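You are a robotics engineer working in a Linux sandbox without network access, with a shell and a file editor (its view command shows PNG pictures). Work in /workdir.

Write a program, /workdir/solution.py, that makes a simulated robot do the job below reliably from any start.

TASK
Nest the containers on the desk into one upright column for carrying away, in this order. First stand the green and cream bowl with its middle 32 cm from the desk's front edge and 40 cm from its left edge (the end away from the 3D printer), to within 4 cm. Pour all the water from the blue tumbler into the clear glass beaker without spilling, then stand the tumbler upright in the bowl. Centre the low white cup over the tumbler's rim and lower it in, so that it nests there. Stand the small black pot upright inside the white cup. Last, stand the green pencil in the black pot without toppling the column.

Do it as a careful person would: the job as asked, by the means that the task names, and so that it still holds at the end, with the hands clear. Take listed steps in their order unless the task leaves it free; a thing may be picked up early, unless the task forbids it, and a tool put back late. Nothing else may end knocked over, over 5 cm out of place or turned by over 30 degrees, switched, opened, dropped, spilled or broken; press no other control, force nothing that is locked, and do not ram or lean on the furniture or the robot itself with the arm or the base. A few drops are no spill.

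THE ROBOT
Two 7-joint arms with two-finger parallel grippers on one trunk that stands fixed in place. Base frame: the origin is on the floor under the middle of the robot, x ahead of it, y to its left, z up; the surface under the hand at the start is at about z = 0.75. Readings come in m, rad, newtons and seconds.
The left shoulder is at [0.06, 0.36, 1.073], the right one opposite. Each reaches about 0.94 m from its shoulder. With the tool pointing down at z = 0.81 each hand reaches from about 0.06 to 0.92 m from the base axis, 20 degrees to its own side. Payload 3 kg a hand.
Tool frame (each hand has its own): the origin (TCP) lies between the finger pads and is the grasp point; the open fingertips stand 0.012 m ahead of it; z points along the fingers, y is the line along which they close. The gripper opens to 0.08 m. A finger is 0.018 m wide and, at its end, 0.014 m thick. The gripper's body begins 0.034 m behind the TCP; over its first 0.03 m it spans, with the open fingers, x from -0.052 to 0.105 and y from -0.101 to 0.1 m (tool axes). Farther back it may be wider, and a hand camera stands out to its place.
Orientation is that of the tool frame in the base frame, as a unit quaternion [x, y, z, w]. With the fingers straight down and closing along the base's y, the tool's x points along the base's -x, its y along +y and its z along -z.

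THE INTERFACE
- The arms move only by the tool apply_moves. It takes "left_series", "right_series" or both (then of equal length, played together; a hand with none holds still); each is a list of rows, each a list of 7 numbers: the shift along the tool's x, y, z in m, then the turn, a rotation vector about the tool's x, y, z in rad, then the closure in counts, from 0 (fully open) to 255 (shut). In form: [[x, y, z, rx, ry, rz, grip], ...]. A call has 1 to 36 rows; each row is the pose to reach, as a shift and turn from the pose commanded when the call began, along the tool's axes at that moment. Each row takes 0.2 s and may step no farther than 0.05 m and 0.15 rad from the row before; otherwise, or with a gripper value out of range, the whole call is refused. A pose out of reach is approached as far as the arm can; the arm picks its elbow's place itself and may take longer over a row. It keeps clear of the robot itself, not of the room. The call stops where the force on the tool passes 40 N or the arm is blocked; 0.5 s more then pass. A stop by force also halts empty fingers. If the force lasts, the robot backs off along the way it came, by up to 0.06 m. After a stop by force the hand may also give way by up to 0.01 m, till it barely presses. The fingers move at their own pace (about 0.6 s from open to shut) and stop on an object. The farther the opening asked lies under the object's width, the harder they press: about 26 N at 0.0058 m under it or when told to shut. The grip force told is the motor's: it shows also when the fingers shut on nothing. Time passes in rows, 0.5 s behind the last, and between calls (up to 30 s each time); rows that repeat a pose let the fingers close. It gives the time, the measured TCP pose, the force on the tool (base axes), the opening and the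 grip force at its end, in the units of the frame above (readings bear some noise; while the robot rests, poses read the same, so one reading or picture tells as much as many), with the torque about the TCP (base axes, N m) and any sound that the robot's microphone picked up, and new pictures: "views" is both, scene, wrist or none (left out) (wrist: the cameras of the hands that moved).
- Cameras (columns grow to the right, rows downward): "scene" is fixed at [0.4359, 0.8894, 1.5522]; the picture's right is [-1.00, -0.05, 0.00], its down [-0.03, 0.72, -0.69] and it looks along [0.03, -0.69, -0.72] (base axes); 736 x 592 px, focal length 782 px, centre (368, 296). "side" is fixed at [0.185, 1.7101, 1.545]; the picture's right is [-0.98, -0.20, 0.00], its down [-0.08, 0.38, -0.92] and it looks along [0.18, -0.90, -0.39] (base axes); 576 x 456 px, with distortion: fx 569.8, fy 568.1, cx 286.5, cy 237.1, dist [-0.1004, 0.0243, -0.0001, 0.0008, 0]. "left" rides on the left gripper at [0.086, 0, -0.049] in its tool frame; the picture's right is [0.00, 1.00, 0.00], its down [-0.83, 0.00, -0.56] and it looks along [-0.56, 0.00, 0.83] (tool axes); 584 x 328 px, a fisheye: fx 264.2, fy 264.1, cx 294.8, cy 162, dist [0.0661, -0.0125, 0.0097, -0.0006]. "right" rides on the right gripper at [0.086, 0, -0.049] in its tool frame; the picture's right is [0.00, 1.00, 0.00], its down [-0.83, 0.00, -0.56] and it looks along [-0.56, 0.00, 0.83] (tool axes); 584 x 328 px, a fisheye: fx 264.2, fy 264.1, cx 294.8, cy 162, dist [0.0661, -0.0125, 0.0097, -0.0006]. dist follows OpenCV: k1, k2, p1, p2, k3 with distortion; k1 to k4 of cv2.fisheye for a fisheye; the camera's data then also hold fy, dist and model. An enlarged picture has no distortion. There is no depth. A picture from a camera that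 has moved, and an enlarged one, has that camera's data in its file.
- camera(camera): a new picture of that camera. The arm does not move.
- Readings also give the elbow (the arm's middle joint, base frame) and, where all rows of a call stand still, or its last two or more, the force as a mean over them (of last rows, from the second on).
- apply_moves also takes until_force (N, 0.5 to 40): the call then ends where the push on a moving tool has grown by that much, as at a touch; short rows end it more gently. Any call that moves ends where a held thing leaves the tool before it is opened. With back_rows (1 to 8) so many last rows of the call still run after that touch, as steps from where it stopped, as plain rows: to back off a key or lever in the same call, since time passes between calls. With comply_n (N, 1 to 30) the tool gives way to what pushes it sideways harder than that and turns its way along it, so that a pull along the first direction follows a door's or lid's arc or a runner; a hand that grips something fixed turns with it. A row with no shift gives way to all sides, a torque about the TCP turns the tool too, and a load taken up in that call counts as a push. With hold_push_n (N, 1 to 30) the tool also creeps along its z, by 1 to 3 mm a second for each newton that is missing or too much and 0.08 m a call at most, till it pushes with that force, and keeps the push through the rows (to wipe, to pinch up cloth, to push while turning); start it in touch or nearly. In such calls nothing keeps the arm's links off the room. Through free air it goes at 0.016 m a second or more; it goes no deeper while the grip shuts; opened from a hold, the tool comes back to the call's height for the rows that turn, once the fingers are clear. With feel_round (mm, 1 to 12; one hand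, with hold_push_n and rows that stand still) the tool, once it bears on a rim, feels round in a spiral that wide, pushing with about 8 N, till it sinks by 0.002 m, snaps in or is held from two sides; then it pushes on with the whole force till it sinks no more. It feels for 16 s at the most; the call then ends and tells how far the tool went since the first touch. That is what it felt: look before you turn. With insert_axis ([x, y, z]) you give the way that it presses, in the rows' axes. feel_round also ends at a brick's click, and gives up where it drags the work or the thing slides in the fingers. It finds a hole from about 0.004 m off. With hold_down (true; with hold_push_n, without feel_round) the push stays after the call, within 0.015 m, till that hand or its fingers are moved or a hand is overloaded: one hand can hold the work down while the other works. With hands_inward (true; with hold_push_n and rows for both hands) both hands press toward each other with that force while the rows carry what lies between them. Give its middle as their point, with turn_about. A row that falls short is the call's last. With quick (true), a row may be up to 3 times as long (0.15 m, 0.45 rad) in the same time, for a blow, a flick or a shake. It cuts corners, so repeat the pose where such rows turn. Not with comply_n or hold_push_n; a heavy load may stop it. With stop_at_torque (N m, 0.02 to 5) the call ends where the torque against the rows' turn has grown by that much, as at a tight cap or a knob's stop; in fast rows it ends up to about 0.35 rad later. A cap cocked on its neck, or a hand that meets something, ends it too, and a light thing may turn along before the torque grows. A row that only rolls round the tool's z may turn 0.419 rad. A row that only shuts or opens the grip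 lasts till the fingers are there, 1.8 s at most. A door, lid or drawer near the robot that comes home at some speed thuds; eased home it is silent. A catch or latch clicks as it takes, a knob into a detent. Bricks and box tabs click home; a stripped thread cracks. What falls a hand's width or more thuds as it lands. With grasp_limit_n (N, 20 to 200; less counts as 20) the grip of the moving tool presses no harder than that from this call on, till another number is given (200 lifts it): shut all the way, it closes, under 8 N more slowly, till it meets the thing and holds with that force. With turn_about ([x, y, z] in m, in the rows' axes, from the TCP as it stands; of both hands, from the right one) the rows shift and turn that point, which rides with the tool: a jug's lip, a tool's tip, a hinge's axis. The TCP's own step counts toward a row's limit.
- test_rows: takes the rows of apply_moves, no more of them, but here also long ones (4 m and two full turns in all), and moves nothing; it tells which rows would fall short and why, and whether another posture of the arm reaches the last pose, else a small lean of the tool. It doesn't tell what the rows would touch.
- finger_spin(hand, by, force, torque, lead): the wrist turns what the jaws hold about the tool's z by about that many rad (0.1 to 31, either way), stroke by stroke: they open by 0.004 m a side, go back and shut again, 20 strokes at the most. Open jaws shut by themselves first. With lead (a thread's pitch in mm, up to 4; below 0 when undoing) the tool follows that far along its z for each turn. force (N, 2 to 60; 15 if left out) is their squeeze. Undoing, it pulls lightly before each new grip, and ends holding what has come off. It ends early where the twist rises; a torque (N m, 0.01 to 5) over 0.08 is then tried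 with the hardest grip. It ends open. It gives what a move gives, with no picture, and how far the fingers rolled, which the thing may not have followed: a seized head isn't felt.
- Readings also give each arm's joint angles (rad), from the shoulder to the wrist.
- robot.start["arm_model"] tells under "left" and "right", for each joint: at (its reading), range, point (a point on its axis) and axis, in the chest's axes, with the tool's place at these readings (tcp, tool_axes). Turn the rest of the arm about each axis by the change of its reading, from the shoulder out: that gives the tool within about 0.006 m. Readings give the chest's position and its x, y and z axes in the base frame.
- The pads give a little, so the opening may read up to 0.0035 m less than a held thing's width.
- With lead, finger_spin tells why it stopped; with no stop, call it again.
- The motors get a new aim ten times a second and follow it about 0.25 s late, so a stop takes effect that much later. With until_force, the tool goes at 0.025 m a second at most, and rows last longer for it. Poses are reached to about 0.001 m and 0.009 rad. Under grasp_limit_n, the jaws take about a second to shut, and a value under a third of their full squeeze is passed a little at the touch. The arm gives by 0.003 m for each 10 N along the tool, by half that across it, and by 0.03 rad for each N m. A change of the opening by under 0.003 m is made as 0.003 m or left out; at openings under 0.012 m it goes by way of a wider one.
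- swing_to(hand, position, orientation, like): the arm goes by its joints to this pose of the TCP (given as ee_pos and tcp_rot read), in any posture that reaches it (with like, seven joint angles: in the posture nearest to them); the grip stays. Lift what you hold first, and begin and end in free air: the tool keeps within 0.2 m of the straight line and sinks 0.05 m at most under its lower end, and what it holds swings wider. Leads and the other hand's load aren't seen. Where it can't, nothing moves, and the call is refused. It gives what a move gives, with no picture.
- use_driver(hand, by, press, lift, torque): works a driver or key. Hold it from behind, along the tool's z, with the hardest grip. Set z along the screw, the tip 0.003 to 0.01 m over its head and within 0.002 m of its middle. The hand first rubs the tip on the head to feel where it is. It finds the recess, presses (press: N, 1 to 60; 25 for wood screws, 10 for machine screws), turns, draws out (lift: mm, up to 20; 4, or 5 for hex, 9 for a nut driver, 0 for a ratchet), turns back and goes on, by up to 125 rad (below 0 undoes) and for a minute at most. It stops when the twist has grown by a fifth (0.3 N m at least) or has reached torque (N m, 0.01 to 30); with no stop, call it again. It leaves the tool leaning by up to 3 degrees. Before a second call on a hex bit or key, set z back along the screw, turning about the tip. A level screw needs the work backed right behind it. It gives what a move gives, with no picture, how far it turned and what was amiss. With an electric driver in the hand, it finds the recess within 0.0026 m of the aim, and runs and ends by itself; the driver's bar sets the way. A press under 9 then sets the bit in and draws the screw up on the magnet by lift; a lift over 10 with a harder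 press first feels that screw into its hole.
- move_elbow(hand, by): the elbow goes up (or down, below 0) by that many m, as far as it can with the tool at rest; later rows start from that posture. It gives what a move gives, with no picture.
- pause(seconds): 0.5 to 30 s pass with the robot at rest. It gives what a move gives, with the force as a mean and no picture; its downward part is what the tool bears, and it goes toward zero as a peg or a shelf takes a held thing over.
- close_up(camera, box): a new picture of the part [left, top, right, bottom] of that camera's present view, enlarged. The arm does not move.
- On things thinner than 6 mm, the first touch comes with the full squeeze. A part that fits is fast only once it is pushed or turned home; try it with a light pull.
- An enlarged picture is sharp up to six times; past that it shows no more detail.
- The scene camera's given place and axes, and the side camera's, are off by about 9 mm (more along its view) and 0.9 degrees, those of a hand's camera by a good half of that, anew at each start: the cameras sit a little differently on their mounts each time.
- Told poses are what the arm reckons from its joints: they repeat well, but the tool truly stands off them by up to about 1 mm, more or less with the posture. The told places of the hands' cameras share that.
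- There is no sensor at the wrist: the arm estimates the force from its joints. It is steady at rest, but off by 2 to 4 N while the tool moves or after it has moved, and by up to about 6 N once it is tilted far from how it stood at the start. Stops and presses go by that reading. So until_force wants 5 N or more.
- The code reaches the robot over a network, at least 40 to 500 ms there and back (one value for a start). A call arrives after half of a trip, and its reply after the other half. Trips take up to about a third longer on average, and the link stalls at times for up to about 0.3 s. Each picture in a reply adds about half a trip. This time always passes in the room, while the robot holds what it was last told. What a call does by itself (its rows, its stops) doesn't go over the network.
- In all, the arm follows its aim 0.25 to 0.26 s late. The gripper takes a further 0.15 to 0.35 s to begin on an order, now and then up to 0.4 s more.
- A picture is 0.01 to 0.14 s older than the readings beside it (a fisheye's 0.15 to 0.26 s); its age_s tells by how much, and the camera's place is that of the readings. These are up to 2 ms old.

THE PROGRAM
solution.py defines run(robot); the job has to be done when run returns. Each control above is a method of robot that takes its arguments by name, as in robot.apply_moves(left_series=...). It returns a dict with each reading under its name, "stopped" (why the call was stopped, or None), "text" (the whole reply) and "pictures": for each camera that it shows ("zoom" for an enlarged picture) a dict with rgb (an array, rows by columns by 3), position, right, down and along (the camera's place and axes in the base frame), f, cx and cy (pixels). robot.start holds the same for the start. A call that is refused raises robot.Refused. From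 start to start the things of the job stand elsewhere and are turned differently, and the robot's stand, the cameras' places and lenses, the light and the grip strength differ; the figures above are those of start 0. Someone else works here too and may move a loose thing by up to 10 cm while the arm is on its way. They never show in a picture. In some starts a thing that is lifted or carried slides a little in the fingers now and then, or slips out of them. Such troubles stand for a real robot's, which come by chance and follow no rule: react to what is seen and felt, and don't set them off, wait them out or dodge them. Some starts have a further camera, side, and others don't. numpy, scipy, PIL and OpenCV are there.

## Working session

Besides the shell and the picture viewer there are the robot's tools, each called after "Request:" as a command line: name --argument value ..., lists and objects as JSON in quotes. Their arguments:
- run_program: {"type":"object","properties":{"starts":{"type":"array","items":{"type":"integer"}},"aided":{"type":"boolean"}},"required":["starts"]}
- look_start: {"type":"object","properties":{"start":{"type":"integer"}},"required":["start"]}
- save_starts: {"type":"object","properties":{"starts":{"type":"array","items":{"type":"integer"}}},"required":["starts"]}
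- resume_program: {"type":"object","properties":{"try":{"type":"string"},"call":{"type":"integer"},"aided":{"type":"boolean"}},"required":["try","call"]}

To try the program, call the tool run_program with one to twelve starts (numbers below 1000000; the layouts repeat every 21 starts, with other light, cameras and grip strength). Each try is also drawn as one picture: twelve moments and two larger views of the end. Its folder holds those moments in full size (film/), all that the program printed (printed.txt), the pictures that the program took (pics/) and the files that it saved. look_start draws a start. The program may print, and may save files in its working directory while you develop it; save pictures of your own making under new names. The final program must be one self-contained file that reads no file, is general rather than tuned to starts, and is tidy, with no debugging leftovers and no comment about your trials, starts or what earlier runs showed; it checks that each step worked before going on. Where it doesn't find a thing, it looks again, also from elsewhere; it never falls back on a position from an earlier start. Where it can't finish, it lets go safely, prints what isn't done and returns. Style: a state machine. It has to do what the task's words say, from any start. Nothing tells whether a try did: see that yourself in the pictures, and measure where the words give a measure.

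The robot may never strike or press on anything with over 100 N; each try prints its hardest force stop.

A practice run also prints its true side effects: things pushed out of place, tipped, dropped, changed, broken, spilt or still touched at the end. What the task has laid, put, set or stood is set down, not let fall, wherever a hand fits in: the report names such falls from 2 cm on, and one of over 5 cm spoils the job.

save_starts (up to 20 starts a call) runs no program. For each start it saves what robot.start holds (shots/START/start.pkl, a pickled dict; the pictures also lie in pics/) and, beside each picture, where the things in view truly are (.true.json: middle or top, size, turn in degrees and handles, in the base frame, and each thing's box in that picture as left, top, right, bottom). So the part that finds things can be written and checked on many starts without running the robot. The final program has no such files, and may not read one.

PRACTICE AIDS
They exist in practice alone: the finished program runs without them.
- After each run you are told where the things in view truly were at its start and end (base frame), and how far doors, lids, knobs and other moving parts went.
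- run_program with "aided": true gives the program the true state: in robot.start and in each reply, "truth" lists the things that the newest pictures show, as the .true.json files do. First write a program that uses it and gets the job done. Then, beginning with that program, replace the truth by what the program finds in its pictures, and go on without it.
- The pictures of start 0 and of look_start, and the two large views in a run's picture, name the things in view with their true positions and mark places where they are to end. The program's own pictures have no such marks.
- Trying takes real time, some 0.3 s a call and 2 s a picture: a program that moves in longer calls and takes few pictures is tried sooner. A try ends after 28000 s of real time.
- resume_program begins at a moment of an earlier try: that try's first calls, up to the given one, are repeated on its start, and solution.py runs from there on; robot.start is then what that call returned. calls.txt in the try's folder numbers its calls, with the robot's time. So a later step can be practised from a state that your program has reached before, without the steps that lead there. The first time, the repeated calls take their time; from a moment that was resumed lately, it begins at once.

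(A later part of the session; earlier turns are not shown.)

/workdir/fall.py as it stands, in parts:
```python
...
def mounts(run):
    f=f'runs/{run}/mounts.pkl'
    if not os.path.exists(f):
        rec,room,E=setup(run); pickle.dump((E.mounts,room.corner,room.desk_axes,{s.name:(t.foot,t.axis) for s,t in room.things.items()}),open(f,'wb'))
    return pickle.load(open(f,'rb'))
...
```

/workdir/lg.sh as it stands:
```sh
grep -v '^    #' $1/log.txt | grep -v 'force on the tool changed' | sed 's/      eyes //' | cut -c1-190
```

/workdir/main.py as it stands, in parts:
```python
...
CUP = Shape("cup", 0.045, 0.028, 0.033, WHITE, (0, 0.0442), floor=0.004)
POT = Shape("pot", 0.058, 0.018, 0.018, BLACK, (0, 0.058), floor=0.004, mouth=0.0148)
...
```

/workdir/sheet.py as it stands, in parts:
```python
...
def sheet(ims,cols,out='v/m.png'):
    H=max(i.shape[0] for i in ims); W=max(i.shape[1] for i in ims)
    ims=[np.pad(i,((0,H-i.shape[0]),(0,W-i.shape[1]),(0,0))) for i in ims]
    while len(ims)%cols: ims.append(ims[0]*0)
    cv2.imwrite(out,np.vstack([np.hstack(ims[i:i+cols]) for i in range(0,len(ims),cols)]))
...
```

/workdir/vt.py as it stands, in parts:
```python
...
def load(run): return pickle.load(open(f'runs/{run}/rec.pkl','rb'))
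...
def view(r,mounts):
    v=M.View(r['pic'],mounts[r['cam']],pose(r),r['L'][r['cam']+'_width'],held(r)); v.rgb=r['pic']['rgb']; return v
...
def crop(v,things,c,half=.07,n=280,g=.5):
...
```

Request:
run_program --starts '[30,31,26,27,28,35]' --aided true

```text
start 30: the program ran to its end; ended at 482 s after 204 calls; force stops 0; side effects: none; picture: runs/018_start30/film.png
truly, at the start (base frame, m): bowl middle [0.798, 0.058, 0.783], turned -149.0 degrees; black desk top top [0.7, 0.12, 0.75], turned -90.0 degrees; water tumbler middle [0.506, 0.285, 0.798], turned 118.0 degrees; lab beaker middle [0.751, 0.39, 0.797], turned 119.0 degrees; bowl top [0.798, 0.058, 0.754], turned -149.0 degrees; desiccant cup middle [0.533, 0.006, 0.773], turned 110.0 degrees; printed pot middle [0.438, 0.192, 0.779], turned 80.0 degrees; silica cup top [0.533, 0.006, 0.754], turned 110.0 degrees; pencil middle [0.627, -0.124, 0.754], turned -108.0 degrees; tool stand top [0.438, 0.192, 0.754], turned 80.0 degrees; print head lead middle [0.666, -0.309, 1.046]; filament middle [0.656, -0.474, 1.144]; spray button middle [0.628, -0.19, 0.858], slid to -0.0 (shut 0.0, open 0.004); rubber foot middle [0.96, -0.093, 1.242], turned -90.0 degrees; print head middle [0.638, -0.378, 0.925], slid to 0.0 (shut 0.0, open 0.17); printer gantry middle [0.689, -0.408, 0.941], slid to -0.0 (shut 0.0, open 0.2)
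truly, at the end (base frame, m): bowl middle [0.721, 0.102, 0.783], turned -162.0 degrees; black desk top top [0.7, 0.12, 0.75], turned -90.0 degrees; water tumbler middle [0.721, 0.101, 0.802], turned 89.0 degrees; lab beaker middle [0.751, 0.39, 0.797], turned 119.0 degrees; bowl top [0.721, 0.102, 0.754], turned -162.0 degrees; desiccant cup middle [0.722, 0.102, 0.825], turned 114.0 degrees; printed pot middle [0.72, 0.102, 0.836], turned 70.0 degrees; silica cup top [0.722, 0.102, 0.807], turned 114.0 degrees; pencil middle [0.712, 0.093, 0.869], turned 42.0 degrees; tool stand top [0.72, 0.102, 0.811], turned 70.0 degrees; filament middle [0.656, -0.474, 1.144]
truly, parts that move: spray button slides from 0 (shut) to 4 (open) mm: -0 at the start, -0 to -0 on the way, -0 at the end; print head slides from 0 (shut) to 170 (open) mm: 0 at the start, 0 to 0 on the way, 0 at the end; printer gantry slides from 0 (shut) to 200 (open) mm: -0 at the start, -0 to -0 on the way, -0 at the end; gantry end stop slides from 0 (shut) to 2 (open) mm: -0 at the start, -0 to -0 on the way, -0 at the end; head end stop slides from 0 (shut) to 2 (open) mm: -0 at the start, -0 to -0 on the way, -0 at the end; printer power switch turns from -12 (shut) to 12 (open) degrees: -12 at the start, -12 to -12 on the way, -12 at the end
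stacked 5

start 31: the program ran to its end; ended at 533 s after 242 calls; force stops 0; side effects: none; picture: runs/018_start31/film.png
truly, at the start (base frame, m): bowl middle [0.754, -0.069, 0.783], turned -120.0 degrees; black desk top top [0.6, 0.07, 0.75], turned -90.0 degrees; water tumbler middle [0.411, 0.025, 0.798], turned -89.0 degrees; lab beaker middle [0.664, 0.364, 0.797], turned -78.0 degrees; bowl top [0.754, -0.069, 0.754], turned -120.0 degrees; desiccant cup middle [0.545, -0.04, 0.773], turned -149.0 degrees; printed pot middle [0.346, 0.133, 0.779], turned -160.0 degrees; silica cup top [0.545, -0.04, 0.754], turned -149.0 degrees; pencil middle [0.527, -0.174, 0.754], turned -108.0 degrees; tool stand top [0.346, 0.133, 0.754], turned -160.0 degrees; print head lead middle [0.566, -0.359, 1.046]; parts bin middle [0.913, -0.112, 1.262], turned -90.0 degrees; gantry lead middle [0.711, -0.319, 0.896]; gantry end stop middle [0.613, -0.324, 0.886], slid to -0.0 (shut 0.0, open 0.002); pin bag middle [0.953, -0.112, 1.272], turned -90.0 degrees; head end stop middle [0.555, -0.382, 0.942], slid to -0.0 (shut 0.0, open 0.002)
truly, at the end (base frame, m): bowl middle [0.633, 0.057, 0.783], turned -130.0 degrees; black desk top top [0.6, 0.07, 0.75], turned -90.0 degrees; water tumbler middle [0.632, 0.057, 0.802], turned -111.0 degrees; lab beaker middle [0.664, 0.364, 0.797], turned -78.0 degrees; bowl top [0.633, 0.057, 0.754], turned -130.0 degrees; desiccant cup middle [0.632, 0.058, 0.825], turned -162.0 degrees; printed pot middle [0.633, 0.057, 0.836], turned -14.0 degrees; silica cup top [0.632, 0.058, 0.807], turned -162.0 degrees; pencil middle [0.623, 0.048, 0.873], turned 45.0 degrees; tool stand top [0.633, 0.057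, 0.811], turned -14.0 degrees; filament middle [0.556, -0.524, 1.144]; taped box flap middle [0.473, 0.787, 0.878], turned to 238.0 degrees (shut 0.0, open 255.0); home key middle [0.421, -0.677, 0.803], slid to -0.0 (shut 0.0, open 0.002); print key middle [0.439, -0.677, 0.811], slid to -0.0 (shut 0.0, open 0.002); file key middle [0.421, -0.709, 0.803], slid to -0.0 (shut 0.0, open 0.002); preheat key middle [0.439, -0.709, 0.811], slid to -0.0 (shut 0.0, open 0.002)
truly, parts that move: gantry end stop slides from 0 (shut) to 2 (open) mm: -0 at the start, -0 to -0 on the way, -0 at the end; head end stop slides from 0 (shut) to 2 (open) mm: -0 at the start, -0 to -0 on the way, -0 at the end; home key slides from 0 (shut) to 2 (open) mm: -0 at the start, -0 to -0 on the way, -0 at the end; print key slides from 0 (shut) to 2 (open) mm: -0 at the start, -0 to -0 on the way, -0 at the end; print head slides from 0 (shut) to 170 (open) mm: 0 at the start, 0 to 0 on the way, 0 at the end; taped box flap turns from 0 (shut) to 255 (open) degrees: 238 at the start, 238 to 238 on the way, 238 at the end; file key slides from 0 (shut) to 2 (open) mm: -0 at the start, -0 to -0 on the way, -0 at the end; spray button slides from 0 (shut) to 4 (open) mm: -0 at the start, -0 to -0 on the way, -0 at the end
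stacked 5

start 26: the program ran to its end; ended at 1061 s after 482 calls; force stops 0; side effects: none; picture: runs/018_start26/film.png
truly, at the start (base frame, m): bowl middle [0.662, -0.063, 0.783], turned 81.0 degrees; black desk top top [0.6, 0.07, 0.75], turned -90.0 degrees; water tumbler middle [0.577, 0.214, 0.798], turned 13.0 degrees; lab beaker middle [0.784, 0.106, 0.797], turned -78.0 degrees; bowl top [0.662, -0.063, 0.754], turned 81.0 degrees; desiccant cup middle [0.508, 0.003, 0.773], turned -22.0 degrees; printed pot middle [0.494, 0.136, 0.779], turned 177.0 degrees; silica cup top [0.508, 0.003, 0.754], turned -22.0 degrees; pencil middle [0.527, -0.174, 0.754], turned -108.0 degrees; tool stand top [0.494, 0.136, 0.754], turned 177.0 degrees; print head lead middle [0.566, -0.359, 1.046]; gantry lead middle [0.711, -0.318, 0.896]; head end stop middle [0.555, -0.381, 0.942], slid to -0.0 (shut 0.0, open 0.002); gantry end stop middle [0.613, -0.324, 0.886], slid to -0.0 (shut 0.0, open 0.002); parts bin middle [0.913, -0.112, 1.262], turned -90.0 degrees; spray button middle [0.528, -0.24, 0.858], slid to -0.0 (shut 0.0, open 0.004)
truly, at the end (base frame, m): bowl middle [0.671, 0.07, 0.783], turned 107.0 degrees; black desk top top [0.6, 0.07, 0.75], turned -90.0 degrees; water tumbler middle [0.67, 0.072, 0.802], turned -22.0 degrees; lab beaker middle [0.784, 0.106, 0.797], turned -78.0 degrees; bowl top [0.671, 0.07, 0.754], turned 107.0 degrees; desiccant cup middle [0.67, 0.072, 0.825], turned 4.0 degrees; printed pot middle [0.671, 0.071, 0.836], turned 176.0 degrees; silica cup top [0.67, 0.072, 0.807], turned 4.0 degrees; pencil middle [0.678, 0.082, 0.868], turned -124.0 degrees; tool stand top [0.671, 0.071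, 0.811], turned 176.0 degrees; filament middle [0.556, -0.524, 1.144]; taped box flap middle [0.473, 0.787, 0.878], turned to 238.0 degrees (shut 0.0, open 255.0); home key middle [0.421, -0.677, 0.803], slid to -0.0 (shut 0.0, open 0.002); print key middle [0.439, -0.677, 0.811], slid to -0.0 (shut 0.0, open 0.002); file key middle [0.421, -0.709, 0.803], slid to -0.0 (shut 0.0, open 0.002); preheat key middle [0.439, -0.709, 0.811], slid to -0.0 (shut 0.0, open 0.002)
truly, parts that move: head end stop slides from 0 (shut) to 2 (open) mm: -0 at the start, -0 to -0 on the way, -0 at the end; gantry end stop slides from 0 (shut) to 2 (open) mm: -0 at the start, -0 to -0 on the way, -0 at the end; spray button slides from 0 (shut) to 4 (open) mm: -0 at the start, -0 to -0 on the way, -0 at the end; home key slides from 0 (shut) to 2 (open) mm: -0 at the start, -0 to -0 on the way, -0 at the end; print key slides from 0 (shut) to 2 (open) mm: -0 at the start, -0 to -0 on the way, -0 at the end; file key slides from 0 (shut) to 2 (open) mm: -0 at the start, -0 to -0 on the way, -0 at the end; preheat key slides from 0 (shut) to 2 (open) mm: -0 at the start, -0 to -0 on the way, -0 at the end; print head slides from 0 (shut) to 170 (open) mm: 0 at the start, 0 to 0 on the way, 0 at the end
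stacked 3

start 27: the program ran to its end; ended at 1208 s after 544 calls; force stops 0; side effects: tool stand tipped; picture: runs/018_start27/film.png
truly, at the start (base frame, m): bowl middle [0.825, -0.088, 0.783], turned -90.0 degrees; black desk top top [0.7, 0.07, 0.75], turned -90.0 degrees; water tumbler middle [0.452, 0.11, 0.798], turned 101.0 degrees; lab beaker middle [0.488, 0.269, 0.797], turned -19.0 degrees; bowl top [0.825, -0.088, 0.754], turned -90.0 degrees; desiccant cup middle [0.497, -0.24, 0.773], turned -8.0 degrees; printed pot middle [0.584, 0.023, 0.779], turned 94.0 degrees; silica cup top [0.497, -0.24, 0.754], turned -8.0 degrees; pencil middle [0.627, -0.174, 0.754], turned -108.0 degrees; tool stand top [0.584, 0.023, 0.754], turned 94.0 degrees; print head lead middle [0.666, -0.359, 1.046]; head end stop middle [0.655, -0.382, 0.942], slid to -0.0 (shut 0.0, open 0.002); spray button middle [0.628, -0.24, 0.858], slid to -0.0 (shut 0.0, open 0.004); gantry end stop middle [0.713, -0.324, 0.886], slid to -0.0 (shut 0.0, open 0.002); print head middle [0.638, -0.428, 0.925], slid to 0.0 (shut 0.0, open 0.17); filament middle [0.656, -0.524, 1.144]
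truly, at the end (base frame, m): bowl middle [0.717, 0.047, 0.783], turned -94.0 degrees; black desk top top [0.7, 0.07, 0.75], turned -90.0 degrees; water tumbler middle [0.723, 0.047, 0.802], turned 60.0 degrees; lab beaker middle [0.488, 0.269, 0.797], turned -19.0 degrees; bowl top [0.717, 0.047, 0.754], turned -94.0 degrees; desiccant cup middle [0.723, 0.046, 0.834], turned -9.0 degrees; printed pot middle [0.674, 0.054, 0.794], turned 84.0 degrees; silica cup top [0.723, 0.046, 0.815], turned -9.0 degrees; pencil middle [0.627, -0.174, 0.754], turned -108.0 degrees; tool stand top [0.674, 0.03, 0.786], turned 84.0 degrees; filament middle [0.656, -0.524, 1.144]
truly, parts that move: head end stop slides from 0 (shut) to 2 (open) mm: -0 at the start, -0 to -0 on the way, -0 at the end; spray button slides from 0 (shut) to 4 (open) mm: -0 at the start, -0 to -0 on the way, -0 at the end; gantry end stop slides from 0 (shut) to 2 (open) mm: -0 at the start, -0 to -0 on the way, -0 at the end; print head slides from 0 (shut) to 170 (open) mm: 0 at the start, 0 to 0 on the way, 0 at the end; printer power switch turns from -12 (shut) to 12 (open) degrees: -12 at the start, -12 to -12 on the way, -12 at the end
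stacked 2

start 28: the program ran to its end; ended at 464 s after 205 calls; force stops 0; side effects: none; picture: runs/018_start28/film.png
truly, at the start (base frame, m): bowl middle [0.753, -0.072, 0.783], turned -65.0 degrees; black desk top top [0.65, 0.02, 0.75], turned -90.0 degrees; water tumbler middle [0.423, 0.146, 0.798], turned -158.0 degrees; lab beaker middle [0.688, 0.318, 0.797], turned -150.0 degrees; bowl top [0.753, -0.072, 0.754], turned -65.0 degrees; desiccant cup middle [0.492, -0.027, 0.773], turned -115.0 degrees; printed pot middle [0.478, -0.291, 0.779], turned 152.0 degrees; silica cup top [0.492, -0.027, 0.754], turned -115.0 degrees; pencil middle [0.577, -0.224, 0.754], turned -108.0 degrees; tool stand top [0.478, -0.291, 0.754], turned 152.0 degrees; print head lead middle [0.615, -0.409, 1.046]; spray button middle [0.578, -0.29, 0.858], slid to -0.0 (shut 0.0, open 0.004); print head middle [0.588, -0.478, 0.925], slid to 0.0 (shut 0.0, open 0.17); gantry end stop middle [0.663, -0.374, 0.886], slid to -0.0 (shut 0.0, open 0.002); filament middle [0.606, -0.574, 1.144]; spray bottle middle [0.578, -0.29, 0.798], turned -142.0 degrees
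truly, at the end (base frame, m): bowl middle [0.671, 0.003, 0.783], turned -62.0 degrees; black desk top top [0.65, 0.02, 0.75], turned -90.0 degrees; water tumbler middle [0.672, 0.005, 0.802], turned 160.0 degrees; lab beaker middle [0.688, 0.318, 0.797], turned -150.0 degrees; bowl top [0.671, 0.003, 0.754], turned -62.0 degrees; desiccant cup middle [0.672, 0.005, 0.832], turned -154.0 degrees; printed pot middle [0.672, 0.005, 0.842], turned 152.0 degrees; silica cup top [0.673, 0.005, 0.813], turned -154.0 degrees; pencil middle [0.66, 0.012, 0.875], turned -40.0 degrees; tool stand top [0.673, 0.005, 0.817], turned 152.0 degrees; filament middle [0.606, -0.574, 1.144]; taped box flap middle [0.523, 0.737, 0.878], turned to 238.0 degrees (shut 0.0, open 255.0); print head lead middle [0.615, -0.409, 1.046]; home key middle [0.471, -0.727, 0.803], slid to -0.0 (shut 0.0, open 0.002); print head middle [0.588, -0.478, 0.925], slid to 0.0 (shut 0.0, open 0.17); print key middle [0.489, -0.727, 0.811], slid to -0.0 (shut 0.0, open 0.002)
truly, parts that move: spray button slides from 0 (shut) to 4 (open) mm: -0 at the start, -0 to -0 on the way, -0 at the end; print head slides from 0 (shut) to 170 (open) mm: 0 at the start, 0 to 0 on the way, 0 at the end; gantry end stop slides from 0 (shut) to 2 (open) mm: -0 at the start, -0 to -0 on the way, -0 at the end; home key slides from 0 (shut) to 2 (open) mm: -0 at the start, -0 to -0 on the way, -0 at the end; taped box flap turns from 0 (shut) to 255 (open) degrees: 238 at the start, 238 to 238 on the way, 238 at the end; print key slides from 0 (shut) to 2 (open) mm: -0 at the start, -0 to -0 on the way, -0 at the end; printer power switch turns from -12 (shut) to 12 (open) degrees: -12 at the start, -12 to -12 on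 the way, -12 at the end
stacked 5

start 35: the program ran to its end; ended at 868 s after 345 calls; force stops 0; side effects: tool stand tipped; tool stand was dropped, not set down; picture: runs/018_start35/film.png
truly, at the start (base frame, m): bowl middle [0.813, -0.104, 0.783], turned -173.0 degrees; black desk top top [0.7, 0.02, 0.75], turned -90.0 degrees; water tumbler middle [0.425, -0.05, 0.798], turned 86.0 degrees; lab beaker middle [0.76, 0.334, 0.797], turned 152.0 degrees; bowl top [0.813, -0.104, 0.754], turned -173.0 degrees; desiccant cup middle [0.727, -0.29, 0.773], turned -105.0 degrees; printed pot middle [0.493, -0.292, 0.779], turned -5.0 degrees; silica cup top [0.727, -0.29, 0.754], turned -105.0 degrees; pencil middle [0.627, -0.224, 0.754], turned -108.0 degrees; tool stand top [0.493, -0.292, 0.754], turned -5.0 degrees; print head lead middle [0.666, -0.409, 1.046]; head end stop middle [0.655, -0.431, 0.942], slid to -0.0 (shut 0.0, open 0.002); filament middle [0.656, -0.574, 1.144]; print head middle [0.638, -0.478, 0.925], slid to 0.0 (shut 0.0, open 0.17); spray button middle [0.628, -0.29, 0.858], slid to -0.0 (shut 0.0, open 0.004); gantry end stop middle [0.713, -0.374, 0.886], slid to -0.0 (shut 0.0, open 0.002)
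truly, at the end (base frame, m): bowl middle [0.721, 0.004, 0.783], turned -171.0 degrees; black desk top top [0.7, 0.02, 0.75], turned -90.0 degrees; water tumbler middle [0.721, 0.004, 0.802], turned 41.0 degrees; lab beaker middle [0.76, 0.334, 0.797], turned 152.0 degrees; bowl top [0.721, 0.004, 0.754], turned -171.0 degrees; desiccant cup middle [0.721, 0.005, 0.832], turned -43.0 degrees; printed pot middle [0.694, -0.094, 0.768], turned 95.0 degrees; silica cup top [0.721, 0.005, 0.814], turned -43.0 degrees; pencil middle [0.627, -0.224, 0.754], turned -108.0 degrees; tool stand top [0.669, -0.094, 0.769], turned 95.0 degrees; spray button middle [0.628, -0.29, 0.858], slid to -0.0 (shut 0.0, open 0.004); sticky note middle [0.462, -0.184, 0.754], its own corners [[0.421, -0.15, 0.753], [0.427, -0.225, 0.753], [0.502, -0.219, 0.754], [0.496, -0.144, 0.754]], 100% lying open; sticky note pad middle [0.461, -0.185, 0.751], turned -85.0 degrees; spray bottle middle [0.628, -0.29, 0.798], turned -142.0 degrees; pennant key tag middle [0.65, 0.287, 0.753], turned -142.0 degrees; brass nozzle middle [0.923, 0.186, 0.757], turned -65.0 degrees
truly, parts that move: head end stop slides from 0 (shut) to 2 (open) mm: -0 at the start, -0 to -0 on the way, -0 at the end; print head slides from 0 (shut) to 170 (open) mm: 0 at the start, 0 to 0 on the way, 0 at the end; spray button slides from 0 (shut) to 4 (open) mm: -0 at the start, -0 to -0 on the way, -0 at the end; gantry end stop slides from 0 (shut) to 2 (open) mm: -0 at the start, -0 to -0 on the way, -0 at the end; printer power switch turns from -12 (shut) to 12 (open) degrees: -12 at the start, -12 to -12 on the way, -12 at the end; right box flap turns from 0 (shut) to 255 (open) degrees: 246 at the start, 246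 to 246 on the way, 246 at the end
EXC
```

```bash
cd /workdir && for s in 30 31 28; do echo == $s; sh lg.sh runs/018_start$s | grep -v '^pic' | grep -v slide | cut -c1-170 | sed -n '/DROP/,$p' | head -40; done
```

```text
== 30
      DROP pot r 0.08 foot z 0.104
  setback: let fall
RECOVER
SURVEY
      in column? tumbler True
      in column? cup True
      in column? pot False
survey bow [0,1,-1] tum [0,1,-1] bea [0,3,0] cup [-1,0,0] pot [0,0,-2] pen [0,0,0] spr [1,-2,0]
      corner [0.399 0.501 0.75 ] [-0.001  0.001  0.   ] stacked ['bowl', 'tumbler', 'cup']
STAND_UP
      ** MOVED printed pot [0.518, 0.152, 0.781] -> [0.521, 0.151, 0.779] tilt 0
SURVEY
      in column? tumbler True
      in column? cup True
survey bow [0,1,-1] tum [0,1,-1] bea [1,3,0] cup [-1,0,0] pot [0,-1,0] pen [0,0,0] spr [1,-1,0]
      corner [0.399 0.501 0.75 ] [-0.001  0.001  0.   ] stacked ['bowl', 'tumbler', 'cup']
STAND_POT
      in column? pot True
STAND_PENCIL
      ** MOVED pencil [0.72, 0.102, 0.874] -> [0.711, 0.094, 0.869] tilt 107
      in column? pencil True
INSPECT
      in column? tumbler True
      in column? cup True
      in column? pot True
      in column? pencil True
DONE
The column stands.
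real 700 cpu 40
== 31
      DROP pot r 0.081 foot z 0.107
  setback: let fall
RECOVER
SURVEY
      in column? tumbler True
      in column? cup True
      in column? pot False
survey bow [0,1,-1] tum [0,1,-1] bea [0,0,0] cup [0,1,0] pot [1,1,0] pen [0,1,0] spr [0,-1,0]
      corner [0.299 0.453 0.75 ] [-0.001  0.003  0.   ] stacked ['bowl', 'tumbler', 'cup']
STAND_UP
      ** MOVED bowl [0.625, 0.061, 0.783] -> [0.629, 0.059, 0.783] tilt 0
      ** MOVED water tumbler [0.624, 0.061, 0.802] -> [0.628, 0.059, 0.802] tilt 0
      ** MOVED desiccant cup [0.624, 0.061, 0.826] -> [0.628, 0.059, 0.826] tilt 1
      ** MOVED bowl [0.629, 0.059, 0.783] -> [0.633, 0.057, 0.783] tilt 0
      ** MOVED water tumbler [0.628, 0.059, 0.802] -> [0.631, 0.057, 0.802] tilt 0
      ** MOVED desiccant cup [0.628, 0.059, 0.826] -> [0.631, 0.057, 0.826] tilt 1
      ** MOVED printed pot [0.48, 0.209, 0.77] -> [0.471, 0.213, 0.768] tilt 92
SURVEY
      in column? tumbler True
      in column? cup True
survey bow [0,1,-1] tum [1,1,-1] bea [1,0,0] cup [1,1,0] pot [2,2,0] pen [0,1,0] spr [1,0,0]
      corner [0.299 0.453 0.75 ] [-0.001  0.003  0.   ] stacked ['bowl', 'tumbler', 'cup']
STAND_UP
SURVEY
      in column? tumbler True
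      in column? cup True
survey bow [0,1,-1] tum [1,1,-1] bea [1,0,0] cup [1,1,0] pot [1,0,0] pen [0,1,0] spr [1,-1,0]
      corner [0.299 0.453 0.75 ] [-0.001  0.003  0.   ] stacked ['bowl', 'tumbler', 'cup']
STAND_POT
      in column? pot True
STAND_PENCIL
      ** MOVED pencil [0.632, 0.056, 0.874] -> [0.623, 0.048, 0.873] tilt 101
      in column? pencil True
INSPECT
      in column? tumbler True
      in column? cup True
      in column? pot True
      in column? pencil True
DONE
The column stands.
== 28
      DROP cup r 0.042 foot z 0.119
  setback: let fall
RECOVER
SURVEY
      in column? tumbler True
      in column? cup False
survey bow [0,1,-1] tum [-1,1,-1] bea [-2,-1,0] cup [0,1,-1] pot [2,4,0] pen [0,1,0] spr [1,-1,0]
      corner [0.349 0.401 0.75 ] [-0.001  0.001  0.   ] stacked ['bowl', 'tumbler']
STAND_UP
SURVEY
      in column? tumbler True
survey bow [1,2,-1] tum [0,2,-1] bea [-1,1,0] cup [1,2,-1] pot [1,4,0] pen [0,2,0] spr [1,1,0]
      corner [0.349 0.401 0.75 ] [-0.001  0.001  0.   ] stacked ['bowl', 'tumbler']
NEST_CUP
      ** MOVED desiccant cup [0.671, 0.006, 0.841] -> [0.672, 0.005, 0.833] tilt 1
      in column? cup True
STAND_POT
      in column? pot True
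STAND_PENCIL
      ** MOVED pencil [0.671, 0.006, 0.88] -> [0.66, 0.012, 0.875] tilt 68
      in column? pencil True
INSPECT
      in column? tumbler True
      in column? cup True
      in column? pot True
      in column? pencil True
DONE
The column stands.
real 659 cpu 38
```

```bash
cd /workdir && for s in 26 35; do echo == $s; sh lg.sh runs/018_start$s | grep -v slide | cut -c1-170 | sed -n '/DROP/,$p' | head -75; done
```

```text
== 26
      DROP cup r 0.081 foot z 0.114
  setback: let fall
RECOVER
SURVEY
      in column? tumbler True
      in column? cup False
survey bow [-1,1,-1] tum [-2,1,-1] bea [-1,-2,0] cup [-3,-5,-6] pot [0,-1,0] pen [-1,0,0] spr [0,-2,0]
      corner [0.297 0.449 0.75 ] [-0.003 -0.001  0.   ] stacked ['bowl', 'tumbler']
STAND_UP
pic35 cup m=0.52 iv=0.87 | bow [-1,1,-1] tum [-2,1,-1] bea [-1,-2,0] cup [-3,-5,-6] pot [0,-1,0] pen [-1,0,0] spr [0,-2,0]
pic36 cup m=0.57 iv=0.89 | bow [-1,1,-1] tum [-2,1,-1] bea [-1,-2,0] cup [-3,-4,-6] pot [0,-1,0] pen [-1,0,0] spr [0,-2,0]
pic37 cup m=0.52 iv=0.91 | bow [-1,1,-1] tum [-2,1,-1] bea [-1,-2,0] cup [-4,-4,-6] pot [0,-1,0] pen [-1,0,0] spr [0,-2,0]
      ** MOVED desiccant cup [0.527, 0.023, 0.786] -> [0.529, 0.02, 0.786] tilt 48
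  setback: the cup is not between the fingers
RECOVER
SURVEY
      in column? tumbler True
survey bow [-1,1,-1] tum [-1,1,-1] bea [0,-2,0] cup [-3,-6,-6] pot [-1,0,0] pen [-1,0,0] spr [1,-1,0]
      corner [0.297 0.449 0.75 ] [-0.003 -0.001  0.   ] stacked ['bowl', 'tumbler']
STAND_UP
pic46 cup m=0.49 iv=0.90 | bow [-1,1,-1] tum [-1,1,-1] bea [0,-2,0] cup [-3,-6,-6] pot [-1,0,0] pen [-1,0,0] spr [1,-1,0]
pic47 cup m=0.52 iv=0.91 | bow [-1,1,-1] tum [-1,1,-1] bea [0,-2,0] cup [-3,-5,-6] pot [-1,0,0] pen [-1,0,0] spr [1,-1,0]
pic48 cup m=0.50 iv=0.91 | bow [-1,1,-1] tum [-1,1,-1] bea [0,-2,0] cup [-4,-5,-6] pot [-1,0,0] pen [-1,0,0] spr [1,-1,0]
      ** MOVED desiccant cup [0.528, 0.022, 0.786] -> [0.53, 0.019, 0.786] tilt 46
  setback: the cup is not between the fingers
RECOVER
      ** MOVED desiccant cup [0.53, 0.019, 0.786] -> [0.525, 0.017, 0.773] tilt 0
SURVEY
      in column? tumbler True
survey bow [-1,1,-1] tum [-1,1,-1] bea [-1,-2,0] cup [-1,-1,7] pot [-1,0,0] pen [-1,0,0] spr [1,-1,0]
      corner [0.297 0.449 0.75 ] [-0.003 -0.001  0.   ] stacked ['bowl', 'tumbler']
STAND_UP
pic57 cup m=0.49 iv=0.88 | bow [-1,1,-1] tum [-1,1,-1] bea [-1,-2,0] cup [-3,-5,7] pot [-1,0,0] pen [-1,0,0] spr [1,-1,0]
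pic58 cup m=0.52 iv=0.78 | bow [-1,1,-1] tum [-1,1,-1] bea [-1,-2,0] cup [-2,-6,7] pot [-1,0,0] pen [-1,0,0] spr [1,-1,0]
pic59 cup m=0.35 iv=0.67 | bow [-1,1,-1] tum [-1,1,-1] bea [-1,-2,0] cup [-2,-6,7] pot [-1,0,0] pen [-1,0,0] spr [1,-1,0]
      ** MOVED desiccant cup [0.525, 0.017, 0.773] -> [0.525, 0.013, 0.773] tilt 1
  setback: the cup is not between the fingers
RECOVER
SURVEY
      in column? tumbler True
survey bow [-1,1,-1] tum [-1,1,-1] bea [-1,-2,0] cup [0,-2,7] pot [0,-1,0] pen [0,0,0] spr [1,-2,0]
      corner [0.297 0.449 0.75 ] [-0.003 -0.001  0.   ] stacked ['bowl', 'tumbler']
STAND_UP
pic68 cup m=0.46 iv=1.00 | bow [-1,1,-1] tum [-1,1,-1] bea [-1,-2,0] cup [0,-2,7] pot [0,-1,0] pen [0,0,0] spr [1,-2,0]
pic69 cup m=0.56 iv=1.00 | bow [-1,1,-1] tum [-1,1,-1] bea [-1,-2,0] cup [0,-2,7] pot [0,-1,0] pen [0,0,0] spr [1,-2,0]
pic70 cup m=0.50 iv=1.00 | bow [-1,1,-1] tum [-1,1,-1] bea [-1,-2,0] cup [-2,-3,7] pot [0,-1,0] pen [0,0,0] spr [1,-2,0]
  setback: the cup is not between the fingers
RECOVER
SURVEY
      in column? tumbler True
survey bow [-1,1,-1] tum [-1,1,-1] bea [0,-2,0] cup [-1,-2,7] pot [0,0,0] pen [0,0,0] spr [1,-2,0]
      corner [0.297 0.449 0.75 ] [-0.003 -0.001  0.   ] stacked ['bowl', 'tumbler']
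STAND_UP
pic79 cup m=0.43 iv=1.00 | bow [-1,1,-1] tum [-1,1,-1] bea [0,-2,0] cup [-1,-2,7] pot [0,0,0] pen [0,0,0] spr [1,-2,0]
pic80 cup m=0.52 iv=1.00 | bow [-1,1,-1] tum [-1,1,-1] bea [0,-2,0] cup [-1,-2,7] pot [0,0,0] pen [0,0,0] spr [1,-2,0]
pic81 cup m=0.56 iv=1.00 | bow [-1,1,-1] tum [-1,1,-1] bea [0,-2,0] cup [-2,-3,7] pot [0,0,0] pen [0,0,0] spr [1,-2,0]
      ** MOVED bowl [0.634, 0.049, 0.783] -> [0.647, 0.056, 0.783] tilt 0
      ** MOVED water tumbler [0.632, 0.049, 0.802] -> [0.643, 0.055, 0.802] tilt 0
      ** MOVED desiccant cup [0.526, 0.012, 0.773] -> [0.55, 0.014, 0.773] tilt 0
  setback: the cup is not between the fingers
RECOVER
SURVEY
      in column? tumbler True
survey bow [-1,0,-1] tum [2,1,-1] bea [0,-2,0] cup [-26,-5,7] pot [0,-1,0] pen [0,0,0] spr [1,-1,0]
      corner [0.297 0.449 0.75 ] [-0.003 -0.001  0.   ] stacked ['bowl', 'tumbler']
STAND_UP
  setback: the cup is not where it was
RECOVER
SURVEY
      in column? tumbler True
survey bow [-1,0,-1] tum [2,1,-1] bea [-1,-2,0] cup [-26,-5,7] pot [0,-1,0] pen [0,-1,0] spr [1,-2,0]
      corner [0.297 0.449 0.75 ] [-0.003 -0.001  0.   ] stacked ['bowl', 'tumbler']
STAND_UP
  setback: the cup is not where it was
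RECOVER
== 35
      DROP pot r 0.091 foot z 0.091
  setback: let fall
RECOVER
SURVEY
      in column? tumbler True
      in column? cup True
      in column? pot False
survey bow [0,-1,-1] tum [0,0,-1] bea [-1,1,0] cup [0,-1,-6] pot [-23,105,59] pen [-1,0,0] spr [1,-2,0]
      corner [0.399 0.401 0.75 ] [-0.001  0.001  0.   ] stacked ['bowl', 'tumbler', 'cup']
STAND_UP
  setback: no arm has a clear grip on the pot
RECOVER
SURVEY
      in column? tumbler True
      in column? cup True
survey bow [0,-1,-1] tum [0,-1,-1] bea [0,0,0] cup [0,-2,-6] pot [-27,103,64] pen [-1,0,0] spr [0,-1,0]
      corner [0.399 0.401 0.75 ] [-0.001  0.001  0.   ] stacked ['bowl', 'tumbler', 'cup']
STAND_UP
pic49 pot m=0.00 iv=0.00 | bow [0,-1,-1] tum [0,-1,-1] bea [0,0,0] cup [0,-2,-6] pot [-24,102,64] pen [-1,0,0] spr [0,-1,0]
pic50 pot m=0.04 iv=0.01 | bow [0,-1,-1] tum [0,-1,-1] bea [0,0,0] cup [0,-2,-6] pot [-22,103,66] pen [-1,0,0] spr [0,-1,0]
pic51 pot m=0.10 iv=0.03 | bow [0,-1,-1] tum [0,-1,-1] bea [0,0,0] cup [0,-2,-6] pot [-25,104,67] pen [-1,0,0] spr [0,-1,0]
  setback: the pot is not between the fingers
RECOVER
SURVEY
      in column? tumbler True
      in column? cup True
survey bow [0,-1,-1] tum [0,-1,-1] bea [0,0,0] cup [0,-2,-6] pot [-25,105,61] pen [0,0,0] spr [0,-2,0]
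      corner [0.399 0.401 0.75 ] [-0.001  0.001  0.   ] stacked ['bowl', 'tumbler', 'cup']
STAND_UP
  setback: no arm has a clear grip on the pot
RECOVER
SURVEY
      in column? tumbler True
      in column? cup True
survey bow [0,-1,-1] tum [0,-1,-1] bea [0,0,0] cup [0,-2,-6] pot [-24,104,54] pen [-1,0,0] spr [0,-2,0]
      corner [0.399 0.401 0.75 ] [-0.001  0.001  0.   ] stacked ['bowl', 'tumbler', 'cup']
STAND_UP
  setback: no arm has a clear grip on the pot
RECOVER
SURVEY
      in column? tumbler True
      in column? cup True
survey bow [0,-1,-1] tum [0,-1,-1] bea [0,0,0] cup [0,-2,-6] pot [-27,105,64] pen [-1,0,0] spr [0,-2,0]
      corner [0.399 0.401 0.75 ] [-0.001  0.001  0.   ] stacked ['bowl', 'tumbler', 'cup']
STAND_UP
pic76 pot m=0.00 iv=0.00 | bow [0,-1,-1] tum [0,-1,-1] bea [0,0,0] cup [0,-2,-6] pot [-28,107,63] pen [-1,0,0] spr [0,-2,0]
pic77 pot m=0.18 iv=0.05 | bow [0,-1,-1] tum [0,-1,-1] bea [0,0,0] cup [0,-2,-6] pot [-26,106,65] pen [-1,0,0] spr [0,-2,0]
pic78 pot m=0.07 iv=0.19 | bow [0,-1,-1] tum [0,-1,-1] bea [0,0,0] cup [0,-2,-6] pot [-28,107,67] pen [-1,0,0] spr [0,-2,0]
  setback: the pot is not between the fingers
RECOVER
SURVEY
      in column? tumbler True
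      in column? cup True
survey bow [0,-1,-1] tum [0,-1,-1] bea [0,0,0] cup [0,-2,-6] pot [-26,109,64] pen [0,0,0] spr [0,-2,0]
      corner [0.399 0.401 0.75 ] [-0.001  0.001  0.   ] stacked ['bowl', 'tumbler', 'cup']
STAND_UP
pic87 pot m=0.00 iv=0.00 | bow [0,-1,-1] tum [0,-1,-1] bea [0,0,0] cup [0,-2,-6] pot [-22,108,63] pen [0,0,0] spr [0,-2,0]
pic88 pot m=0.00 iv=0.00 | bow [0,-1,-1] tum [0,-1,-1] bea [0,0,0] cup [0,-2,-6] pot [-19,109,64] pen [0,0,0] spr [0,-2,0]
pic89 pot m=0.05 iv=0.07 | bow [0,-1,-1] tum [0,-1,-1] bea [0,0,0] cup [0,-2,-6] pot [-18,107,66] pen [0,0,0] spr [0,-2,0]
  setback: the pot is not between the fingers
RECOVER
SURVEY
      in column? tumbler True
      in column? cup True
survey bow [0,-1,-1] tum [0,-1,-1] bea [0,0,0] cup [0,-2,-6] pot [-20,102,66] pen [-1,0,0] spr [0,-2,0]
      corner [0.399 0.401 0.75 ] [-0.001  0.001  0.   ] stacked ['bowl', 'tumbler', 'cup']
STAND_UP
pic98 pot m=0.00 iv=0.00 | bow [0,-1,-1] tum [0,-1,-1] bea [0,0,0] cup [0,-2,-6] pot [-21,101,66] pen [-1,0,0] spr [0,-2,0]
pic99 pot m=0.14 iv=0.04 | bow [0,-1,-1] tum [0,-1,-1] bea [0,0,0] cup [0,-2,-6] pot [-19,101,66] pen [-1,0,0] spr [0,-2,0]
pic100 pot m=0.05 iv=0.01 | bow [0,-1,-1] tum [0,-1,-1] bea [0,0,0] cup [0,-2,-6] pot [-18,102,68] pen [-1,0,0] spr [0,-2,0]
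  setback: the pot is not between the fingers
RECOVER
SURVEY
      in column? tumbler True
      in column? cup True
```

```bash
cd /workdir && tail -25 runs/018_start35/log.txt | cut -c1-200; echo; sh lg.sh runs/018_start27 | grep -v slide | cut -c1-150 | sed -n '/DROP/,$p' | grep -v '^pic' | grep -v 'corner\|RECOVER\|SURVEY' | head -30; cat vt.py sheet.py
```

```text
    #344 t=867.5 travel<approach<take l n=24 p=[0.654, 0.002, 0.931] w=0.0798 ypr=[28.0, 0.0, -0.0] q=[-1.3, -1.4, 1.8, 1.9, 1.7, 0.6, -0.3]
      eyes pic120 pot m=0.00 iv=0.00 | bow [0,-1,-1] tum [0,-1,-1] bea [0,0,0] cup [0,-2,-6] pot [-23,98,68] pen [0,0,0] spr [0,-1,0]
Traceback (most recent call last):
  File "/workdir/shim.py", line 87, in run
    job.run()
    ~~~~~~~^^
  File "/workdir/main.py", line 1322, in run
    state = steps[state]()
  File "/workdir/main.py", line 1444, in stand_up
    self.set_aside(shape)
    ~~~~~~~~~~~~~~^^^^^^^
  File "/workdir/main.py", line 1636, in set_aside
    arm = self.take(shape, lambda arm, held: self.planner.standing_costs(arm, held, foot))
  File "/workdir/main.py", line 1540, in take
    arm, pose = self.approach(shape, stages)
                ~~~~~~~~~~~~~^^^^^^^^^^^^^^^
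  File "/workdir/main.py", line 1529, in approach
    pose = poses[np.argmin(np.linalg.norm(poses - pose, axis=1))]
                 ~~~~~~~~~^^^^^^^^^^^^^^^^^^^^^^^^^^^^^^^^^^^^^^
ValueError: attempt to get argmin of an empty sequence
real 1035 cpu 46

      DROP pot r 0.066 foot z 0.117
  setback: let fall
      in column? tumbler True
      in column? cup True
      in column? pot False
survey bow [-1,1,-1] tum [-2,0,-1] bea [0,0,0] cup [-2,1,-7] pot [7,36,-15] pen [0,1,0] spr [1,0,0]
STAND_UP
  setback: no arm has a clear grip on the pot
      in column? tumbler False
survey bow [-1,0,-1] tum - bea [1,-1,0] cup - pot [7,36,-11] pen [0,1,0] spr [2,0,0]
      in column? tumbler False
survey bow [-1,1,-1] tum - bea [1,-2,0] cup [-244,-167,-60] pot [7,36,-13] pen [0,1,0] spr [2,-1,0]
      in column? tumbler False
survey bow [-1,1,-1] tum - bea [1,0,0] cup [-244,-167,-60] pot [6,37,-11] pen [0,1,0] spr [2,0,0]
STAND_UP
      ** MOVED water tumbler [0.717, 0.047, 0.802] -> [0.722, 0.045, 0.802] tilt 0
      ** MOVED desiccant cup [0.717, 0.046, 0.833] -> [0.722, 0.045, 0.833] tilt 2
      ** MOVED printed pot [0.661, 0.033, 0.842] -> [0.667, 0.034, 0.84] tilt 18
      ** MOVED water tumbler [0.722, 0.045, 0.802] -> [0.722, 0.05, 0.802] tilt 0
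      ** MOVED desiccant cup [0.722, 0.045, 0.833] -> [0.722, 0.049, 0.833] tilt 2
      ** MOVED printed pot [0.667, 0.034, 0.84] -> [0.669, 0.053, 0.802] tilt 43
      ** MOVED water tumbler [0.722, 0.05, 0.802] -> [0.723, 0.047, 0.802] tilt 1
      ** MOVED desiccant cup [0.722, 0.049, 0.833] -> [0.723, 0.046, 0.834] tilt 2
      ** MOVED printed pot [0.669, 0.053, 0.802] -> [0.674, 0.054, 0.794] tilt 71
  setback: the pot is not between the fingers
      in column? tumbler True
survey bow [-1,1,-1] tum [3,-1,-1] bea [1,-1,0] cup [-250,-167,-62] pot [-2,11,40] pen [0,1,0] spr [2,-1,0]
STAND_UP
  setback: the pot is not between the fingers
      in column? tumbler True
"""vision test helpers"""
import pickle,glob,numpy as np,cv2,shim,main as M
from sheet import sheet,lab
from scipy.spatial.transform import Rotation as Rot
def load(run): return pickle.load(open(f'runs/{run}/rec.pkl','rb'))
RUNS=sorted(f.split('/')[1] for f in glob.glob('runs/01[12]*/rec.pkl'))
def truth(r):
    return {getattr(M,shim.NAMES[n]):shim.true_thing(M,n,t) for n,t in r['truth'].items() if n in shim.NAMES}
def pose(r):
    h=r['cam']; return M.pose_from(np.array(r['L'][h+'_ee_pos']),Rot.from_quat(r['L'][h+'_tcp_rot']).as_matrix(),0.)
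def held(r):
    if r['cam'] in r['held']:
        n,f,a=r['held'][r['cam']]; return M.Thing([s for s in M.COLUMN if s.name==n][0],f,a)
def view(r,mounts):
    v=M.View(r['pic'],mounts[r['cam']],pose(r),r['L'][r['cam']+'_width'],held(r)); v.rgb=r['pic']['rgb']; return v
SH={'place_bowl':M.BOWL,'pour':M.TUMBLER}
def target(r):
    for k in SH:
        if k in r['stack']: return SH[k]
    return M.COLUMN[len(r['stacked'])] if len(r['stacked'])<5 else None
def draw(v,things,s=1.5,g=0.6,dots=True):
    im=(255*(v.rgb[...,::-1]/255)**g).astype(np.uint8); m=np.isnan(v.logs[...,0]); im[m]=im[m]//2+np.uint8([60,0,60])
    im=cv2.resize(im,None,fx=s,fy=s,interpolation=cv2.INTER_CUBIC)
    for t in things:
        p,n,sh=M.outline(t,v.place,36)
        for u in v.project(p[sh]):
            if abs(u).max()<2000: cv2.circle(im,tuple((((u+.5)*s-.5)*16).astype(int)),16,(0,0,255),-1,cv2.LINE_AA,4)
    return im
def setup(run):
    rec=load(run); room=M.Room(); E=M.Eyes(None,room); E.survey([view(r,E.mounts) for r in rec[:8]]); return rec,room,E
def crop(v,things,c,half=.07,n=280,g=.5):
    u=v.project(c[None])[0]
    if not(0<u[0]<584 and 0<u[1]<328): return np.zeros((n,n,3),np.uint8)
    s=n/(2*half*264/np.linalg.norm(c-v.place)); A=np.float32([[s,0,n/2-s*u[0]],[0,s,n/2-s*u[1]]])
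    im=(255*np.clip(v.rgb[...,::-1]/160,0,1)**g).astype(np.uint8); m=np.isnan(v.logs[...,0]); im[m]=im[m]//2+np.uint8([60,0,60])
    im=cv2.warpAffine(im,A,(n,n),flags=cv2.INTER_CUBIC)
    for t in things:
        p,_,sh=M.outline(t,v.place,40)
        for w in v.project(p[sh]): cv2.circle(im,tuple((((w-u)*s+n/2)*16).astype(int)),14,(0,0,255),-1,cv2.LINE_AA,4)
    return im
import sys,pickle,numpy as np,cv2
def sheet(ims,cols,out='v/m.png'):
    H=max(i.shape[0] for i in ims); W=max(i.shape[1] for i in ims)
    ims=[np.pad(i,((0,H-i.shape[0]),(0,W-i.shape[1]),(0,0))) for i in ims]
    while len(ims)%cols: ims.append(ims[0]*0)
    cv2.imwrite(out,np.vstack([np.hstack(ims[i:i+cols]) for i in range(0,len(ims),cols)]))
def lab(im,t): cv2.putText(im,t,(3,12),0,0.45,(0,255,255),1,cv2.LINE_AA); return im
if __name__=='__main__':
    rec=pickle.load(open(sys.argv[1]+'/rec.pkl','rb')); a,b=int(sys.argv[2]),int(sys.argv[3]); s=float(sys.argv[4]) if len(sys.argv)>4 else 0.75
    sheet([lab(cv2.resize(np.ascontiguousarray(r['pic']['rgb'][...,::-1]),None,fx=s,fy=s,interpolation=cv2.INTER_AREA),f"{i} {r['cam']} {r['stack'][1:3]}") for i,r in list(enumerate(rec))[a:b]],int(1760/584/s))
```

```bash
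cd /workdir && grep -n 'DROP' -A12 runs/018_start35/log.txt | cut -c1-120 | head -20; cat > t31.py <<'EOF'
from vt import *
import sys,warnings; warnings.simplefilter('ignore')
from fall import mounts,T
from main import *
def surveys(rec):
    out=[];i=0
    while i<len(rec):
        if 'survey' in rec[i]['stack']: out.append(i); i+=8
        else: i+=1
    return out
def fallen_truth(r,sh):
    return r['truth'][{POT:'printed pot',CUP:'desiccant cup'}[sh]]
if __name__=='__main__':
    run=sys.argv[1]; rec=load(run); ks=surveys(rec); print(ks); k=ks[int(sys.argv[2])]; sh={'p':POT,'c':CUP}[sys.argv[3]]
    m,corner,axes,first=mounts(run); vs=[view(r,m) for r in rec[k:k+8]]
    t=fallen_truth(rec[k+7],sh); print(t)
    sheet([crop(v,[],np.array(t['centre']),0.09,300) for v in vs],4)
EOF
python3 t31.py 018_start35 1 p
```

```text
106:      DROP pot r 0.091 foot z 0.091
107-    #101 t=256.7 travel<put<stack l n=23 p=[0.721, 0.005, 0.928] w=0.0447 ypr=[-45.0, 10.0, 0.0] q=[-0.1, 0.8, 0.7, 
108-    #102 t=258.5 set_opening<travel<put l n=3 p=[0.721, 0.005, 0.928] w=0.0 ypr=[-45.0, 10.0, 0.0] q=[-0.1, 0.8, 0.7
109-  setback: let fall
110-RECOVER
111-    #103 t=260.3 let_go<recover l n=0 p=[0.721, 0.005, 0.928] w=0.0 ypr=[-45.0, 10.0, 0.0] q=[-0.1, 0.8, 0.7, 1.4, -
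112-    #104 t=262.3 let_go<recover l n=6 p=[0.72, 0.005, 0.988] w=0.0 ypr=[-45.0, 10.0, 0.0] q=[-0.1, 0.8, 0.8, 1.4, -0
113-SURVEY
114-    #105 t=266.3 travel<rise<survey l n=15 p=[0.419, 0.28, 1.079] w=0.0 ypr=[-45.0, 10.0, 0.0] q=[-0.5, -0.7, 0.6, 2
115-    #106 t=268.5 survey l n=7 p=[0.511, 0.18, 1.11] w=0.0801 ypr=[-0.0, 0.0, 0.0] q=[-0.6, -0.0, 0.9, 1.9, 0.1, 1.6,
116-    #108 t=270.9 survey l n=6 p=[0.6, 0.2, 1.1] w=0.0801 ypr=[0.0, -20.0, -0.0] q=[-0.6, 0.0, 0.9, 2.0, -0.0, 1.2, 0
117-    #110 t=275.4 survey l n=16 p=[0.6, 0.18, 1.1] w=0.0801 ypr=[0.0, 0.0, -0.0] q=[-0.6, 0.3, 1.1, 1.8, -0.5, 1.4, -
118-    #112 t=279.7 survey l n=15 p=[0.56, 0.14, 1.1] w=0.0801 ypr=[-90.0, -20.0, -0.0] q=[-0.5, -0.2, 0.9, 2.2, 0.1, 0
[0, 33, 41, 52, 60, 68, 79, 90, 101, 112]
{'name': 'printed pot', 'centre': [0.694, -0.094, 0.768], 'size': [0.038, 0.038, 0.058], 'yaw': 95.0, 'tilt': 93, 'foot_top_z': [0.741, 0.795]}
```

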